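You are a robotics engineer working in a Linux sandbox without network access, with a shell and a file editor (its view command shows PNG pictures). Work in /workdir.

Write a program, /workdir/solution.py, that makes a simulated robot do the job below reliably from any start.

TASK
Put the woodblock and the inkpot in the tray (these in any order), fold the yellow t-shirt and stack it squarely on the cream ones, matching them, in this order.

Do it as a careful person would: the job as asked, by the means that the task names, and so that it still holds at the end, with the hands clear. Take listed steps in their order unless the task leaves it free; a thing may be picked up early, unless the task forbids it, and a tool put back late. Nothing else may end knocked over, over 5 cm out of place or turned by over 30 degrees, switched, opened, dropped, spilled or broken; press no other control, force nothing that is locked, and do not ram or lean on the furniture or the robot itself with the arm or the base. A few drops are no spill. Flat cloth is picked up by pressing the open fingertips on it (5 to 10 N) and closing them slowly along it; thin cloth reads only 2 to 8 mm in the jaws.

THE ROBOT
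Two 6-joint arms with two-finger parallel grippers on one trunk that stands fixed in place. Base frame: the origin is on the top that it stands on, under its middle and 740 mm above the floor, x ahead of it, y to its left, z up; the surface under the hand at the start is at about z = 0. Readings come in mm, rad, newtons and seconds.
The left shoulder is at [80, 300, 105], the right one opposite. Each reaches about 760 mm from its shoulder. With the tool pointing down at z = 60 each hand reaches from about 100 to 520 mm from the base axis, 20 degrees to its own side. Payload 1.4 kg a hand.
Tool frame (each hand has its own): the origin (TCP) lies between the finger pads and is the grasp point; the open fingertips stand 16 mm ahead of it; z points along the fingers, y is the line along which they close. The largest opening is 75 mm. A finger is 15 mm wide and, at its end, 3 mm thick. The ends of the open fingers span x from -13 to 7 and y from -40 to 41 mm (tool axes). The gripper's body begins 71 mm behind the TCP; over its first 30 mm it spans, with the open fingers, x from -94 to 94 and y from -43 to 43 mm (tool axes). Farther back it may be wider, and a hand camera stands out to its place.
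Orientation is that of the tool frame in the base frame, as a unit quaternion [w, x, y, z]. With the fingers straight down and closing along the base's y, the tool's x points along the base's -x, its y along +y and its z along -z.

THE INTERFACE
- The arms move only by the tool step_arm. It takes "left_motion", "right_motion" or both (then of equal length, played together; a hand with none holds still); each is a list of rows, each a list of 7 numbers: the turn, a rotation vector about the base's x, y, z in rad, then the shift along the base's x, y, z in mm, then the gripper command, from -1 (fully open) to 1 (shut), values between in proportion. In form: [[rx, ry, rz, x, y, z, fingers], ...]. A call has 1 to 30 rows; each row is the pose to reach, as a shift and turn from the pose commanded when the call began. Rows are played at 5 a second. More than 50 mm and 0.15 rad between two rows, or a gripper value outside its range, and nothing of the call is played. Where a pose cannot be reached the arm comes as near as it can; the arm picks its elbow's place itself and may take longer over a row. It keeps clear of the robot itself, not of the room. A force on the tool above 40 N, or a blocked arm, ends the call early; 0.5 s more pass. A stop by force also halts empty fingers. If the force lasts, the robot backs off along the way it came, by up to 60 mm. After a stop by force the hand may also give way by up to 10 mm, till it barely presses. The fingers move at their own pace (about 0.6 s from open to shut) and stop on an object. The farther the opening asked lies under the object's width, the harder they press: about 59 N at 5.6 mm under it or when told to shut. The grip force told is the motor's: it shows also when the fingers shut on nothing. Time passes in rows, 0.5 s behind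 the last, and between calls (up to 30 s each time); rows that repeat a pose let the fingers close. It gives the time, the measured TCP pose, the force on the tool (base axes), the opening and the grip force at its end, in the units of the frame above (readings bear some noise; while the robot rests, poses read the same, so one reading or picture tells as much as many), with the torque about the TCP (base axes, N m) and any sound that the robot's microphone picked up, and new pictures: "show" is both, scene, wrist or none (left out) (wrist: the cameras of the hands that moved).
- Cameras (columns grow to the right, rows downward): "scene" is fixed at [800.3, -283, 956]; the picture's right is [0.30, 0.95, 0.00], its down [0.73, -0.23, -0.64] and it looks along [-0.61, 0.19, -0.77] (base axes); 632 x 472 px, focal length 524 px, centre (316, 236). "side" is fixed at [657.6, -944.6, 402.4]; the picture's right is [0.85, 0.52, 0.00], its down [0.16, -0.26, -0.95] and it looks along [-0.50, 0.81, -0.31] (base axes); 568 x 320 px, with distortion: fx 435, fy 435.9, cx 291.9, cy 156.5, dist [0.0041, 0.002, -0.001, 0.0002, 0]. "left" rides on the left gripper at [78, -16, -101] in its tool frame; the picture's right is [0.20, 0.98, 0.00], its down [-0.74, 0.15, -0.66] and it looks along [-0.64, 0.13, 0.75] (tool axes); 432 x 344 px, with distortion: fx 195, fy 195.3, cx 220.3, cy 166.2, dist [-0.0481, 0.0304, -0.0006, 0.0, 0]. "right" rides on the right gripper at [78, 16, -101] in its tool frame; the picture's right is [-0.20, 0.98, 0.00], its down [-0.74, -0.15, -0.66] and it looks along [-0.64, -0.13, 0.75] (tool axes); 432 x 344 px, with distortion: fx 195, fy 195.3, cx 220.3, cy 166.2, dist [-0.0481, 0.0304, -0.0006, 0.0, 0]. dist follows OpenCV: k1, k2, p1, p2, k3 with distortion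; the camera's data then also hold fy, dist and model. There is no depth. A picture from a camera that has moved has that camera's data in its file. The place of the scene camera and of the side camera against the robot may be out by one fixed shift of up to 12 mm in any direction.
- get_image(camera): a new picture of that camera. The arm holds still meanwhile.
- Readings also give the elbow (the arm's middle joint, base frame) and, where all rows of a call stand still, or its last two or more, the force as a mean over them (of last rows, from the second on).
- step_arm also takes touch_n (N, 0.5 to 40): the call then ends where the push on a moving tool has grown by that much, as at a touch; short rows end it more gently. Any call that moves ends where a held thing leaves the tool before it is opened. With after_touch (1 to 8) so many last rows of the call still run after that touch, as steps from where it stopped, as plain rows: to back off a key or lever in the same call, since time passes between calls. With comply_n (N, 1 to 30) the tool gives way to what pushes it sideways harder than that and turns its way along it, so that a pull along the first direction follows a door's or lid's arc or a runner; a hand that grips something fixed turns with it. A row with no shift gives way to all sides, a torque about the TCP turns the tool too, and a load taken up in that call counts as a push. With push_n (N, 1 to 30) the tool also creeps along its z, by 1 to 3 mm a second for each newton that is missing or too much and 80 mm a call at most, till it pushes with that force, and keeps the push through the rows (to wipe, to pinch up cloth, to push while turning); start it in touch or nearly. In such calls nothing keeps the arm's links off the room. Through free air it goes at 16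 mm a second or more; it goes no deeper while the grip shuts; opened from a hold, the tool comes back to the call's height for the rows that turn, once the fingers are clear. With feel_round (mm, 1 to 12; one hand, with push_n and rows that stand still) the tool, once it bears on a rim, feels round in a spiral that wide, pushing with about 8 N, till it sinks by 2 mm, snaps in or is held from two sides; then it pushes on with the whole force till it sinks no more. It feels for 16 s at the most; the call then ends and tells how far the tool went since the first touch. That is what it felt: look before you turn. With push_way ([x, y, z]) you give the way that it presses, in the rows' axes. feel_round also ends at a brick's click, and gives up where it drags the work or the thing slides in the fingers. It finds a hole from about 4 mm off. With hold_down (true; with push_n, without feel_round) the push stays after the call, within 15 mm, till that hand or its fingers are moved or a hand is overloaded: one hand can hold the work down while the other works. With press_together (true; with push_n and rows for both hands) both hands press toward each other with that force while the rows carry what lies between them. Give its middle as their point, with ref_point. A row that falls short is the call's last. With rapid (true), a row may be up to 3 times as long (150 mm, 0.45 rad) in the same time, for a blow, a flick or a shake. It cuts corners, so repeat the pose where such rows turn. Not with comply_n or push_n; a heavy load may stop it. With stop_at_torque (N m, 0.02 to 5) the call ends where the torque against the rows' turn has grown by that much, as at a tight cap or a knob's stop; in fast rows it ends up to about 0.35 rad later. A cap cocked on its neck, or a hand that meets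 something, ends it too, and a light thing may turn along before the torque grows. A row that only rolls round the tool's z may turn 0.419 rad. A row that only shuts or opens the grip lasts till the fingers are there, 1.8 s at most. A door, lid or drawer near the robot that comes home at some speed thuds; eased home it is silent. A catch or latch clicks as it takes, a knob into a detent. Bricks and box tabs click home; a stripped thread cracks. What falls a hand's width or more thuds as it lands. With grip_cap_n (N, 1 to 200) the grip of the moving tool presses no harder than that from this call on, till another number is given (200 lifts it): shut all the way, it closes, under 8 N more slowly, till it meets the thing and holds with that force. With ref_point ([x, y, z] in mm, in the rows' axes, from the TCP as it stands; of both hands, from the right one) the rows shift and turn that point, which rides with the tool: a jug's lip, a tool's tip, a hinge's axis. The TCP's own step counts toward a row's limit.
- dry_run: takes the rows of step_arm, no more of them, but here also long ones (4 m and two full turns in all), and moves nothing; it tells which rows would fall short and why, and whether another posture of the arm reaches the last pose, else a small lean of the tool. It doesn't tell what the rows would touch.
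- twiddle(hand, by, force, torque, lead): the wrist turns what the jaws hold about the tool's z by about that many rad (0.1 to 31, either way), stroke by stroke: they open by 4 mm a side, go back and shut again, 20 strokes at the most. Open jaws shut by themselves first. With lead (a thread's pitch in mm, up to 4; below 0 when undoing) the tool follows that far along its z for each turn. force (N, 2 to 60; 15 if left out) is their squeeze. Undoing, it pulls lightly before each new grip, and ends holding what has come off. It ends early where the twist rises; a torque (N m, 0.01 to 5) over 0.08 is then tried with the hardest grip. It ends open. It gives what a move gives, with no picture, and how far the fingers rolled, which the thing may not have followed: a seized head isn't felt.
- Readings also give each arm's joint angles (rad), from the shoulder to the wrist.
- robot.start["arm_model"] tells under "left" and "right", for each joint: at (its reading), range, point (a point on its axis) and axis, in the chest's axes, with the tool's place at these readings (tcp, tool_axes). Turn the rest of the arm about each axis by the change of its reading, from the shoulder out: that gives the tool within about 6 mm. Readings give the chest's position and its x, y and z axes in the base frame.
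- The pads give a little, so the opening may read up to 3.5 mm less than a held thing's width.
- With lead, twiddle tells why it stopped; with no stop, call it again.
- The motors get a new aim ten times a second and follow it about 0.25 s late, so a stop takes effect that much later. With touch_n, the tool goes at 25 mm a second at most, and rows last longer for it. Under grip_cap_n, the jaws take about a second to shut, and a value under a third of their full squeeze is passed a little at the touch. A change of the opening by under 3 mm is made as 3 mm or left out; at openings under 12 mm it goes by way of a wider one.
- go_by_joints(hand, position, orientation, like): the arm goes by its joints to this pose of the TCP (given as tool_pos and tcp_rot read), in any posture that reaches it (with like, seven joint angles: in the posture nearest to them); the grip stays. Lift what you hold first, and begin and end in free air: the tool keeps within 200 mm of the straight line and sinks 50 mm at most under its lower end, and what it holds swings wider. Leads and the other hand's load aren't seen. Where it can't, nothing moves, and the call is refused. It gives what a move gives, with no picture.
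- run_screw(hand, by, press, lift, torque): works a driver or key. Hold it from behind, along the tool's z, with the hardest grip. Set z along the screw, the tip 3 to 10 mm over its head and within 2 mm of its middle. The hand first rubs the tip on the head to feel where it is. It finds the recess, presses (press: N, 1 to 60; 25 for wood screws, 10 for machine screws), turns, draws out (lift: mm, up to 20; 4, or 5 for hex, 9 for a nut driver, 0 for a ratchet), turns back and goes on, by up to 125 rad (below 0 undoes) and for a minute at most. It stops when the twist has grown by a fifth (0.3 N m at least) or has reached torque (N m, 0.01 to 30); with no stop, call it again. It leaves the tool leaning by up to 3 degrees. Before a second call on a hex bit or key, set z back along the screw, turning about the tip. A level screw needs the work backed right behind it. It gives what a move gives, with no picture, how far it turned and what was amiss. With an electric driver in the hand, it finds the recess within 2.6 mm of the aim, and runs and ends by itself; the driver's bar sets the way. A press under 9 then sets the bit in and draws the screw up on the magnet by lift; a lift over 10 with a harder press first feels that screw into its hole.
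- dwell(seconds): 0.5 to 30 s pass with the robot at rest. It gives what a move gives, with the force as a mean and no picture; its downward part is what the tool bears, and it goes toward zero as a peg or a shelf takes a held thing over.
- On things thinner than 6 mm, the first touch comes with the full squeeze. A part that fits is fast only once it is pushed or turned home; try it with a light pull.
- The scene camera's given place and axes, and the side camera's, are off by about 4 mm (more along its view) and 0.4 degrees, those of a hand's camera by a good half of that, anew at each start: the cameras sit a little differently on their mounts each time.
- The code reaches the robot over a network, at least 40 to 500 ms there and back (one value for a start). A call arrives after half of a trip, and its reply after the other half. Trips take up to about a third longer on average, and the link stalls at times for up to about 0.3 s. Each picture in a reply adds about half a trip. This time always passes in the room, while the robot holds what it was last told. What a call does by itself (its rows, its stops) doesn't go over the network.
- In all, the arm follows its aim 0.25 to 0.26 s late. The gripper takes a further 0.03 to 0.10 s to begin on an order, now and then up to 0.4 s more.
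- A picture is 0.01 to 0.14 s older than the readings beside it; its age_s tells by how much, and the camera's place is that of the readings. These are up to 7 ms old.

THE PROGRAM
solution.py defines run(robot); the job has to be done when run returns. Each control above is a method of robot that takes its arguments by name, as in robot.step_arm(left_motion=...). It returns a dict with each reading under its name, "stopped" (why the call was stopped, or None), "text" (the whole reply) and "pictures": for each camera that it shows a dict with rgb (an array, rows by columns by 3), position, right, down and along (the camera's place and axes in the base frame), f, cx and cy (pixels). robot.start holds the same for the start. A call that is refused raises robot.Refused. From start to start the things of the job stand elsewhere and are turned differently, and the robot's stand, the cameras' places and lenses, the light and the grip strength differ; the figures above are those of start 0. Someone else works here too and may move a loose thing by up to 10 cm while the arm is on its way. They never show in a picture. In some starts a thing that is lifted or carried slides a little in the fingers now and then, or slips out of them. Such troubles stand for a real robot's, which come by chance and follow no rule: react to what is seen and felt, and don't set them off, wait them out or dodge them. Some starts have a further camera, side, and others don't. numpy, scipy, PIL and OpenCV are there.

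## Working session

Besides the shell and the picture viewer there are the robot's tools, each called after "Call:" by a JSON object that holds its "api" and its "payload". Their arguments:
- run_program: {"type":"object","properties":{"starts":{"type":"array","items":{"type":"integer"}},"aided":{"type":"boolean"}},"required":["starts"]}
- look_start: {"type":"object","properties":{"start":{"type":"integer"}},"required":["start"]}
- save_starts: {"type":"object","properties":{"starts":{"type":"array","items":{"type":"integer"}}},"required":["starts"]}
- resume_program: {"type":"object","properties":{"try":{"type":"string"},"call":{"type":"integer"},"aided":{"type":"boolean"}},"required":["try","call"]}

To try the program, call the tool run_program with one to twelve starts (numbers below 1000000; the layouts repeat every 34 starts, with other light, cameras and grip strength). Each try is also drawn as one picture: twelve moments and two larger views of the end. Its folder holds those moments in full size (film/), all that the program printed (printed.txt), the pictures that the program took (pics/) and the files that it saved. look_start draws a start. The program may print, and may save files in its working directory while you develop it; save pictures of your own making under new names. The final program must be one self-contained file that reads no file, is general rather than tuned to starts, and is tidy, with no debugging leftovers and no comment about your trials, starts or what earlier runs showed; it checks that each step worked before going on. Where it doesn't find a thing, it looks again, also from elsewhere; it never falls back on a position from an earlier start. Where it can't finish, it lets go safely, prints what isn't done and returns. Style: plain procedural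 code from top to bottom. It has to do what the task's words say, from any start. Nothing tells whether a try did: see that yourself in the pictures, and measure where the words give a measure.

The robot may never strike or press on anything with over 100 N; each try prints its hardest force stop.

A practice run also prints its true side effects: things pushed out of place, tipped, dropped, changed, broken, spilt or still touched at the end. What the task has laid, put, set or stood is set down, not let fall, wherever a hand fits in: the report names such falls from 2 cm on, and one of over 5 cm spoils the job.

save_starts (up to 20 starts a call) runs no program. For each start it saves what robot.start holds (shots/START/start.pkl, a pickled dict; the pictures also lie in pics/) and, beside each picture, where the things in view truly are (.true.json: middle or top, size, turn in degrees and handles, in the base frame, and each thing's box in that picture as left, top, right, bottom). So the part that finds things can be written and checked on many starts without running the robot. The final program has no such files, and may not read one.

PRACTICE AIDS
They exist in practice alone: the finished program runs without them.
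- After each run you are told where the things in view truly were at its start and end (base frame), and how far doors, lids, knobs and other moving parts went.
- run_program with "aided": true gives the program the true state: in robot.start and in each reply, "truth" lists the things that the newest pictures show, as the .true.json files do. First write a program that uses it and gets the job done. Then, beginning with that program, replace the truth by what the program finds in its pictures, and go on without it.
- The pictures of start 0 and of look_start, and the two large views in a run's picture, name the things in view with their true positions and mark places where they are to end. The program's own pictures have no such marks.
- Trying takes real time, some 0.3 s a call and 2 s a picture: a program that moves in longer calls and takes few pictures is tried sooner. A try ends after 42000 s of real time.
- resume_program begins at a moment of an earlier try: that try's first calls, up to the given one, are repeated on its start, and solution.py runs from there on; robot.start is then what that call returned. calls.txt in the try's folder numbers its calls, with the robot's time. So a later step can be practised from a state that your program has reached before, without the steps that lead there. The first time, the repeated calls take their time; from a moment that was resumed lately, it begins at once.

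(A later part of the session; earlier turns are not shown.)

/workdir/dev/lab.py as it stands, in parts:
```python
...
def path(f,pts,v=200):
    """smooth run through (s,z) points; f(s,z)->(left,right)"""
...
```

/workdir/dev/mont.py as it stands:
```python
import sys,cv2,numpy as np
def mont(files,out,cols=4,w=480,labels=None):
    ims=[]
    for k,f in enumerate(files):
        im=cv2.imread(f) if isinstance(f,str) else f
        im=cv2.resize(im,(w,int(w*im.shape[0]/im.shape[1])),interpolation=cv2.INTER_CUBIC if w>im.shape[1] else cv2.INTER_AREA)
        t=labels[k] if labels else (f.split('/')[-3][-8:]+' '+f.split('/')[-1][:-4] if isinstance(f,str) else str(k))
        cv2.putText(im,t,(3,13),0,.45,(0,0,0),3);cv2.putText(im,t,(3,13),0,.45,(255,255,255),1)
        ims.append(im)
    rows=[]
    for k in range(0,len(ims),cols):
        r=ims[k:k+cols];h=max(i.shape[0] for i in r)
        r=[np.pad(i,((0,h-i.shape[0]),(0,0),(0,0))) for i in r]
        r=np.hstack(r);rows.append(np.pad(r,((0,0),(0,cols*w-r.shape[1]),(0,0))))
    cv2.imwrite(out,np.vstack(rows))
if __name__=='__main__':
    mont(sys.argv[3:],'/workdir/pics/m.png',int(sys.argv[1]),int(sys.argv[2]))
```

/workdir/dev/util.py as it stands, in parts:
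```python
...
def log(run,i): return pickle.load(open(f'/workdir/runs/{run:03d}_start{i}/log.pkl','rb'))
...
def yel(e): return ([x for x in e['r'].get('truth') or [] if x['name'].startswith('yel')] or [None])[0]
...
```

View /workdir/pics/m1.png

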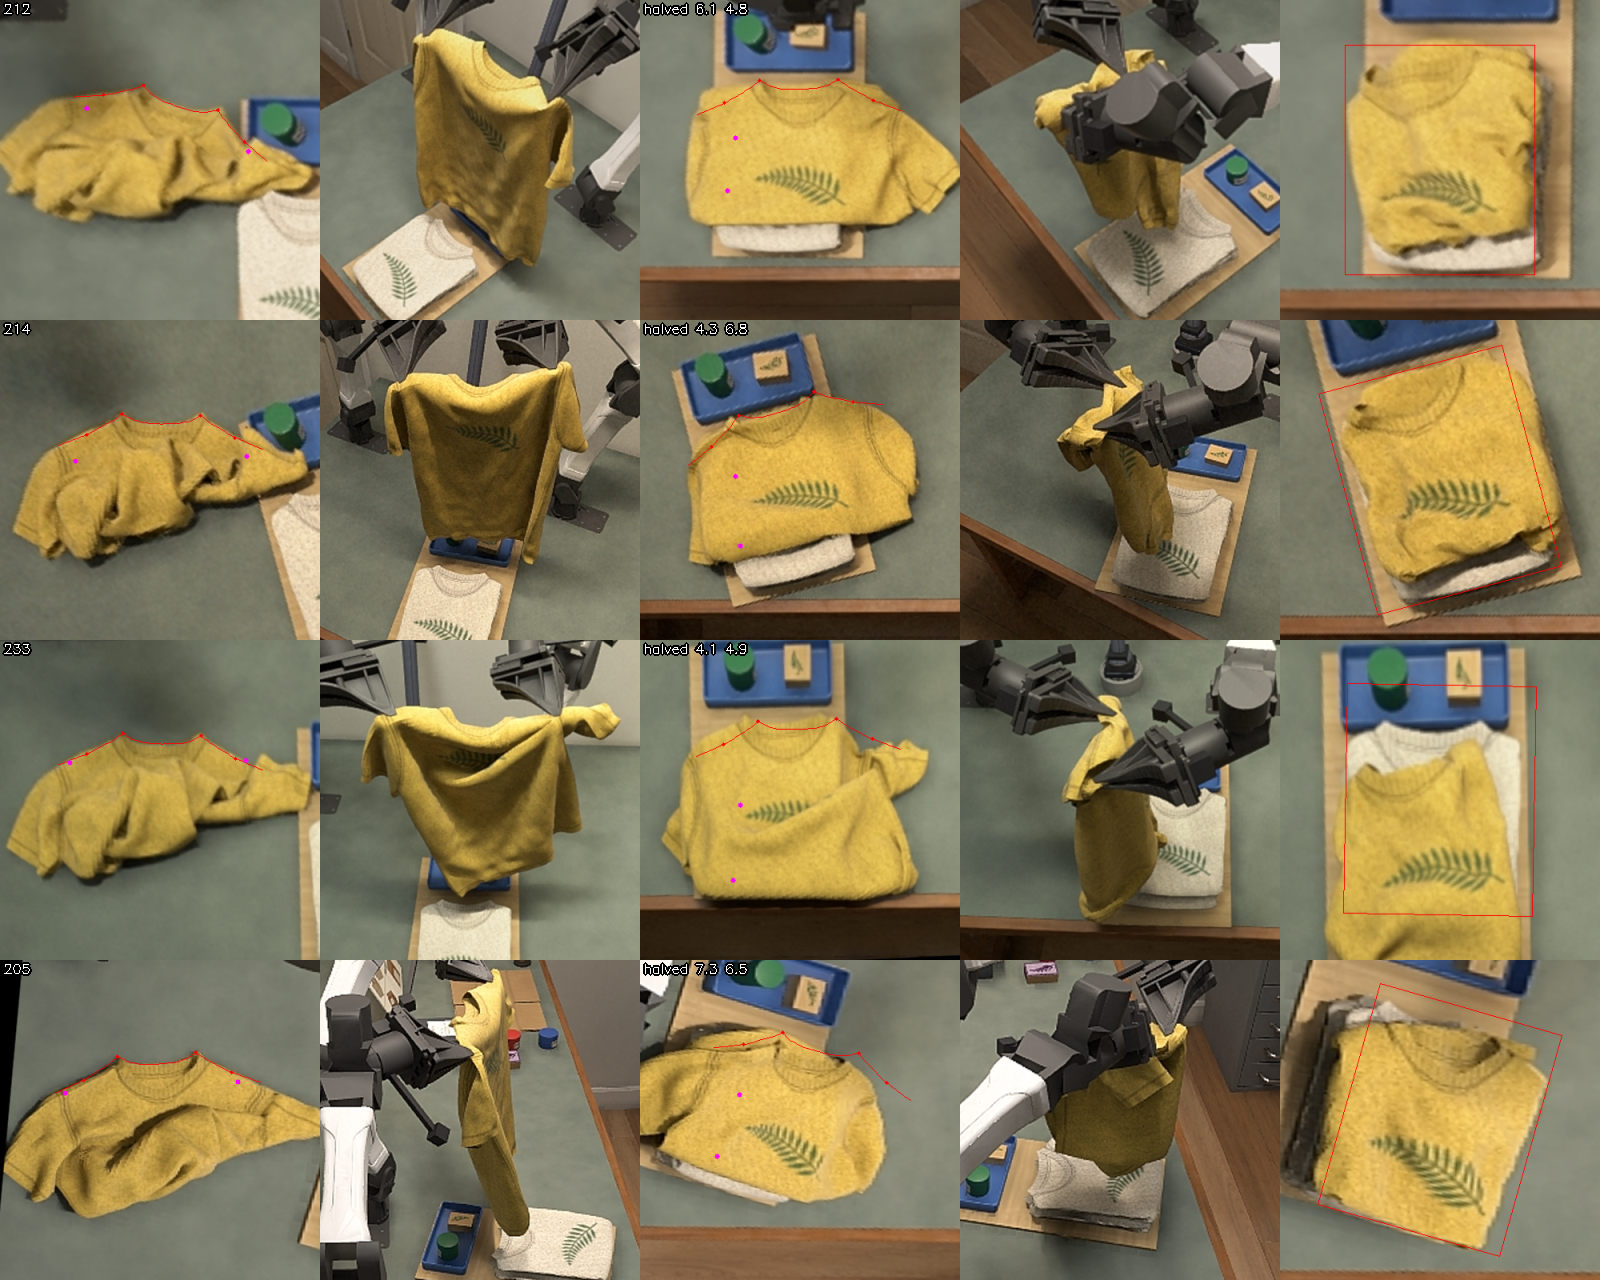

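View /workdir/pics/m.png

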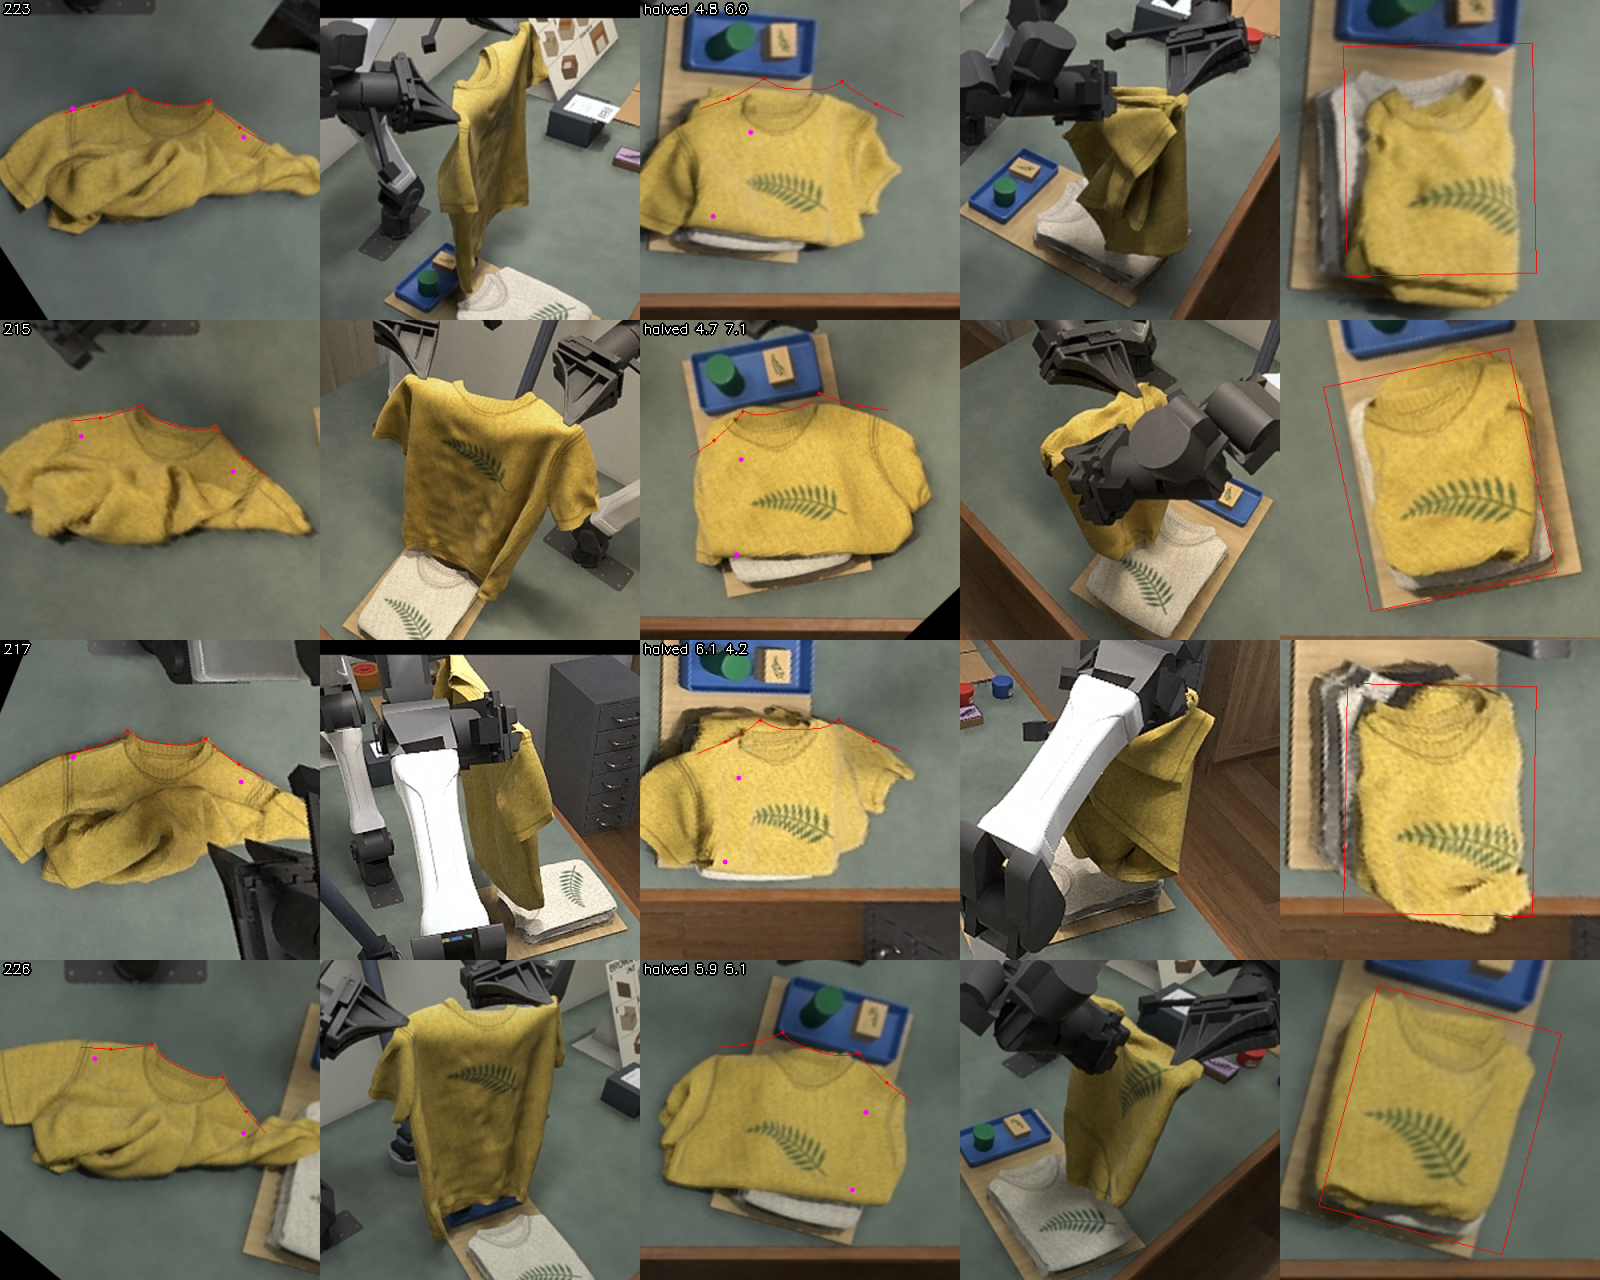

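```bash
cd /workdir; cat dev/fin.py dev/notes.py dev/ctx.py dev/util.py | head -150; python3 - <<'E'
import sys;sys.path.insert(0,'dev')
import util
L=util.log(12,226)
print([util.yel(e) for e in L if util.yel(e)][-1])
print([x for x in L[-3]['r']['truth'] if x['name'].startswith('folded')])
for n,e in enumerate(L): print(n,e['tag'],e['r'].get('time_s'),round(e['wall']-L[0]['wall']),list(e['r']['cams']))
E
```

```text
"""fin.py run ids(:k): scene crop, side crop, two wrist views of the finished stack"""
import sys;sys.path.insert(0,'/workdir/dev')
from ctx import *
run=int(sys.argv[1]);ims=[];labs=[]
for spec in sys.argv[2:]:
    i,k=map(int,(spec+':0').split(':')[:2]);L=util.log(run,i);P=[*util.things(i)['cream1']['centre'][:2],55]
    ends=[n for n,e in enumerate(L) if any(x[0]=='end' for x in e.get('notes',[]))];n=ends[k]
    sc=max(m for m in range(n+1) if 'scene' in L[m]['r']['cams']);ims.append(util.crop(pic(run,i,L,sc,'scene'),P,360,400));labs.append('%d'%i)
    if 'side' in L[n]['r']['cams']: ims.append(util.crop(pic(run,i,L,n,'side'),P,360,400))
    else: ims.append(np.zeros((400,400,3),np.uint8))
    labs.append('')
    for m in [m for m in range(n+1,len(L)) if 'left' in L[m]['r']['cams']][:2]:
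        ims.append(pic(run,i,L,m,'left')['rgb'][...,::-1].copy());labs.append(L[m]['tag'])
mont(ims,'/workdir/pics/m.png',4,400,labs)
"""notes.py run kinds ids"""
import sys;sys.path.insert(0,'/workdir/dev')
from ctx import *
np.set_printoptions(precision=0,suppress=True,linewidth=200,legacy='1.25')
def f(x):
    if isinstance(x,dict): return ' '.join(k[0]+'%.1f'%v for k,v in x.items())
    if isinstance(x,(float,np.floating)): return '%.1f'%x
    if isinstance(x,(list,tuple,np.ndarray)): return '['+' '.join(f(v) if isinstance(v,(list,tuple)) else '%.0f'%v for v in x)+']'
    return str(x)
for i in map(int,sys.argv[3:]):
    L=util.log(int(sys.argv[1]),i);print(i,f(pose(util.things(i)['cream1'])),' | '.join(n[0]+' '+' '.join(map(f,n[1:])) for e in L for n in e.get('notes',[]) if n[0] in sys.argv[2].split()))
"""the program's functions, with the readings of a logged call"""
import sys;sys.path.insert(0,'/workdir/dev');import util,numpy as np,cv2,glob
from mont import mont
def prog(f='/workdir/solution.py'):
    g={};exec(compile(open(f).read(),f,'exec'),g);return g
def parts(*ns):
    g={};exec(compile(''.join(open(f).read() for n in ns for f in glob.glob('/workdir/src/%s_*.py'%n)),'parts','exec'),g);return g
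def begin(g,s):
    now=g['now'];now.clear();now.update(s);now['opening']={'left':75.,'right':75.};now['scene']=s['pictures']['scene']
    if 'table_hues' in g: now['table']={c:g['table_hues'](s['pictures'][c]) for c in('scene','left','right')};now['scene shift']=np.zeros(3)
def pic(run,i,L,n,cam):
    fs=sorted(glob.glob(f'/workdir/runs/{run:03d}_start{i}/pics/*_{cam}.png'));k=sum(cam in e['r']['cams'] for e in L[:n])
    return dict(L[n]['r']['cams'][cam],rgb=cv2.imread(fs[k])[...,::-1].copy())
def at(g,run,i,tag,k=-1):
    """sets now[] to the state after that call; returns the log entry"""
    L=util.log(run,i);idx=tag if isinstance(tag,int) else [n for n,e in enumerate(L) if e['tag']==tag and (e['r']['cams'] or 'left_tool_pos' in e['r'])][k];now=g['now']
    begin(g,dict(L[0]['r'],pictures={c:pic(run,i,L,0,c) for c in L[0]['r']['cams']}))
    for e in L[:idx+1]: now.update({a:b for a,b in e['r'].items() if a!='cams'})
    now['pictures']={c:pic(run,i,L,idx,c) for c in L[idx]['r']['cams']};now['opening']=L[idx].get('opening');now.update(L[idx].get('state',{}));return L[idx]
def pose(x,k=90): return np.array([*x['centre'][:2],x['yaw']%180-k])
import pickle,json,numpy as np,cv2
def proj(p,P):
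    d=np.asarray(P,float)-np.array(p['position']);x=d@p['right'];y=d@p['down'];z=d@p['along']
    x,y=x/z,y/z
    if p.get('dist') is not None:
        k1,k2,p1,p2,k3=p['dist'];r=x*x+y*y;s=1+k1*r+k2*r*r+k3*r**3
        x,y=x*s+2*p1*x*y+p2*(r+2*x*x),y*s+p1*(r+2*y*y)+2*p2*x*y
    return np.stack([p['f']*x+p['cx'],p.get('fy',p['f'])*y+p['cy']],-1)
def start(i): return pickle.load(open(f'/workdir/shots/{i%34}/start.pkl','rb'))
def things(i):
    T={}
    for c in ['side','left','right','scene']:
        for x in json.load(open(f'/workdir/shots/{i%34}/pics/000_{c}.true.json'))['things']:
            n=x['name']
            if n=='tray' and 'top' in x: n='traytop'
            if n.startswith('folded'): n='cream%d'%(x['centre'][2]>30)
            T[n]=x
    return T
def load(f):
    p=json.load(open(f[:-4]+'.json'));p['rgb']=cv2.imread(f)[...,::-1].copy()
    for k in ('position','right','down','along'):p[k]=np.array(p[k])
    return p
import glob
def topview(p,x0=0,x1=620,y0=-800,y1=200,z=3,s=1.):
    X,Y=np.meshgrid(np.arange(x0,x1,s),np.arange(y0,y1,s),indexing='ij')
    uv=proj(p,np.stack([X,Y,z+0*X],-1)).astype(np.float32)
    return cv2.remap(p['rgb'][...,::-1].copy(),uv[...,0],uv[...,1],cv2.INTER_CUBIC)
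def log(run,i): return pickle.load(open(f'/workdir/runs/{run:03d}_start{i}/log.pkl','rb'))
def pics(run,i,tag,cam):
    """files of the pictures that camera took in calls with this tag"""
    L=log(run,i);fs=sorted(glob.glob(f'/workdir/runs/{run:03d}_start{i}/pics/*_{cam}.png'))
    tags=[e['tag'] for e in L if cam in e['r']['cams']]
    return [f for f,t in zip(fs,tags) if t==tag]
def yel(e): return ([x for x in e['r'].get('truth') or [] if x['name'].startswith('yel')] or [None])[0]
def crop(p,P,mm,n=480):
    u=proj(p,P);s=np.dot(np.array(P)-p['position'],p['along'])/p['f'];k=n/(mm/s)
    return cv2.warpAffine(p['rgb'][...,::-1].copy(),np.array([[k,0,n/2-k*u[0]],[0,k,n/2-k*u[1]]]),(n,n),flags=cv2.INTER_CUBIC)
{'name': 'yellow t-shirt', 'centre': [401.0, -38.0, 61.0], 'corners': [[505.0, 17.0, 66.0], [332.0, 81.0, 54.0], [272.0, -83.0, 63.0], [474.0, -141.0, 68.0]], 'top_z': 85.0, 'own_corners': [[353.0, 20.0, 49.0], [300.0, 13.0, 49.0], [377.0, -64.0, 60.0], [392.0, -19.0, 49.0]], 'lies_open': 0.27, 'neck': [295.0, -1.0, 54.0]}
[{'name': 'folded cream t-shirt', 'centre': [389.0, -15.0, 37.0], 'size': [189.0, 229.0, 21.0], 'yaw': 75.0, 'tilt': 0, 'foot_top_z': [27.0, 48.0]}, {'name': 'folded cream t-shirt', 'centre': [383.0, -12.0, 16.0], 'size': [189.0, 229.0, 21.0], 'yaw': 74.0, 'tilt': 0, 'foot_top_z': [4.0, 28.0]}]
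0 start 0.0 0 ['scene', 'right', 'left', 'side']
1 survey.clear_view 1.7 5 ['scene']
2 stow.pick_up 4.1 11 ['left']
3 stow.pick_up 5.6 16 ['left']
4 stow.pick_up 8.1 22 []
5 stow.set_down 11.5 37 ['left']
6 stow.set_down 13.6 46 ['left']
7 stow.let_go 15.4 53 ['left']
8 stow.pick_up 18.4 61 ['left']
9 stow.pick_up 20.3 65 ['left']
10 stow.pick_up 22.9 73 []
11 stow.set_down 27.1 89 ['left']
12 stow.set_down 29.1 97 ['left']
13 stow.let_go 31.0 104 ['left']
14  32.6 108 []
15 survey.clear_view 34.4 113 ['scene']
16 sight_pile.hover 36.7 121 ['left']
17 sight_pile.hover 39.4 129 ['right', 'left']
18 drag_out.clear_view 41.9 136 ['scene']
19 drag_out.hover 44.2 143 ['right']
20 drag_out.pinch 45.9 158 ['right']
21 drag_out.pinch 48.8 251 ['right']
22 drag_out.carry 52.9 393 []
23 drag_out.let_go 54.5 443 ['right']
24 take_shoulders.clear_view 56.1 448 ['scene']
25 take_shoulders.hover 59.8 459 ['right', 'left']
26 take_shoulders.pinch 61.7 475 ['right', 'left']
27 take_shoulders.pinch 69.2 728 ['right', 'left']
28 halve.carry 74.0 881 ['scene']
29 halve.carry None 887 ['side']
30 halve.carry 77.9 998 ['scene']
31 halve.carry None 1007 ['side']
32 halve.carry 80.4 1092 []
33 halve.carry 81.8 1148 []
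34 halve.let_go 83.6 1210 ['right', 'left']
35 take_side.clear_view 86.8 1220 ['scene']
36 take_side.hover 89.0 1235 ['right', 'left']
37 take_side.pinch 90.5 1267 ['left']
38 take_side.pinch 98.2 1751 ['left']
39 take_side.hover 100.7 1952 ['right', 'left']
40 take_side.pinch 102.4 2050 ['right', 'left']
41 take_side.pinch 110.0 2678 ['right']
42 fold_sides.carry 113.5 2896 ['scene']
43 fold_sides.carry None 2909 ['side']
44 fold_sides.carry 116.3 3035 ['scene']
45 fold_sides.carry None 3051 ['side']
46 fold_sides.carry 118.7 3186 []
47 fold_sides.carry 119.6 3251 []
48 fold_sides.let_go 121.0 3333 ['right', 'left']
49 pat None 3346 ['scene']
50 pat None 3349 ['side']
51 pat.hover 124.1 3357 ['right', 'left']
52 pat.pat 131.2 3605 []
53 pat.pat 133.3 3658 []
54 pat.hover 136.0 3667 ['right', 'left']
55 pat.pat 138.1 3719 []
56 flaws.clear_view 139.6 3730 ['scene']
57 flaws None 3732 ['side']
58 flaws.views 141.6 3737 []
59 flaws.views 143.5 3743 ['left']
60 flaws.views 145.1 3748 ['left']
```

```bash
cd /workdir; python3 dev/fin.py 12 207 210 221 226; cp pics/m.png pics/m1.png; python3 dev/fin.py 12 212 214 215 217; python3 dev/notes.py 12 "laid end lengths" 204 205 207 210 212 214 215 217 221 223 226 233; python3 - <<'E'
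import sys;sys.path.insert(0,'dev')
import util
for i in (204,205,207,210,212,214,215,217,221,223,226,233):
    L=util.log(12,i);y=[util.yel(e) for e in L if util.yel(e)][-1];print(i,y['lies_open'],y['top_z'],y['centre'])
E
```

```text
204 [359 42 -2] lengths [222 218 220] [236 -7 -1] | laid [-47 -92] [129 67] [24 -90] 44.0 | end [-40 -97] [136 78] [30 -96] 38.0
205 [431 231 -18] lengths [214 212 210] [305 215 -15] | laid [-101 -98] [103 80] [-78 -11] 50.0 | end [-101 -96] [105 81] [-80 -10] 37.0
207 [430 -12 -9] lengths [204 196 192] [311 -40 -11] | laid [-104 -91] [118 81] [-76 0] 53.0 | end [-104 -92] [117 82] [-76 -3] 35.0
210 [362 -27 -12] lengths [210 208 204] [225 -38 -12] | laid [-111 -93] [105 92] [-91 -18] 49.0 | end [-109 -95] [104 98] [-91 -20] 32.0
212 [453 308 0] lengths [196 194 194] [325 191 1] | laid [-111 -65] [99 79] [-84 -19] 63.0 | end [-115 -80] [100 88] [-86 -19] 46.0
214 [421 364 8] lengths [194 192 188] [320 209 17] | laid [-116 -72] [93 92] [-65 -3] 60.0 | end [-118 -63] [102 98] [-69 -0] 45.0
215 [409 147 13] lengths [212 202 196] [277 137 14] | laid [-104 -65] [107 78] [-72 3] 49.0 | end [-103 -69] [108 78] [-73 5] 39.0
217 [382 62 -1] lengths [214 212 208] [251 107 0] | laid [-102 -73] [127 60] [-85 -15] 57.0 | end [-100 -79] [128 64] [-84 -14] 43.0
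221 [353 -2 2] lengths [214 206 202] [231 -49 2] | laid [-110 -88] [112 86] [-94 -6] 46.0 | end [-111 -92] [111 87] [-95 -8] 36.0
223 [410 190 -5] lengths [216 210 206] [298 237 -2] | laid [-91 -83] [138 66] [-69 -6] 55.0 | end [-89 -81] [139 67] [-66 -1] 51.0
226 [389 -15 -15] lengths [208 200 198] [249 -28 -15] | laid [-95 -93] [113 79] [-94 -6] 51.0 | end [-95 -100] [115 78] [-94 -11] 37.0
233 [463 376 3] lengths [260 258 254] [358 180 2] | laid [-78 -102] [208 82] [-22 -17] 51.0 | end [-80 -91] [189 90] [-23 -13] 39.0
204 0.23 86.0 [402.0, 23.0, 60.0]
205 0.26 85.0 [444.0, 237.0, 60.0]
207 0.3 83.0 [441.0, -24.0, 58.0]
210 0.3 80.0 [375.0, -31.0, 58.0]
212 0.25 93.0 [467.0, 299.0, 63.0]
214 0.26 93.0 [451.0, 369.0, 62.0]
215 0.24 87.0 [427.0, 154.0, 63.0]
217 0.23 91.0 [405.0, 54.0, 64.0]
221 0.28 84.0 [367.0, -7.0, 60.0]
223 0.22 99.0 [450.0, 176.0, 64.0]
226 0.27 85.0 [401.0, -38.0, 61.0]
233 0.29 87.0 [523.0, 357.0, 43.0]
```

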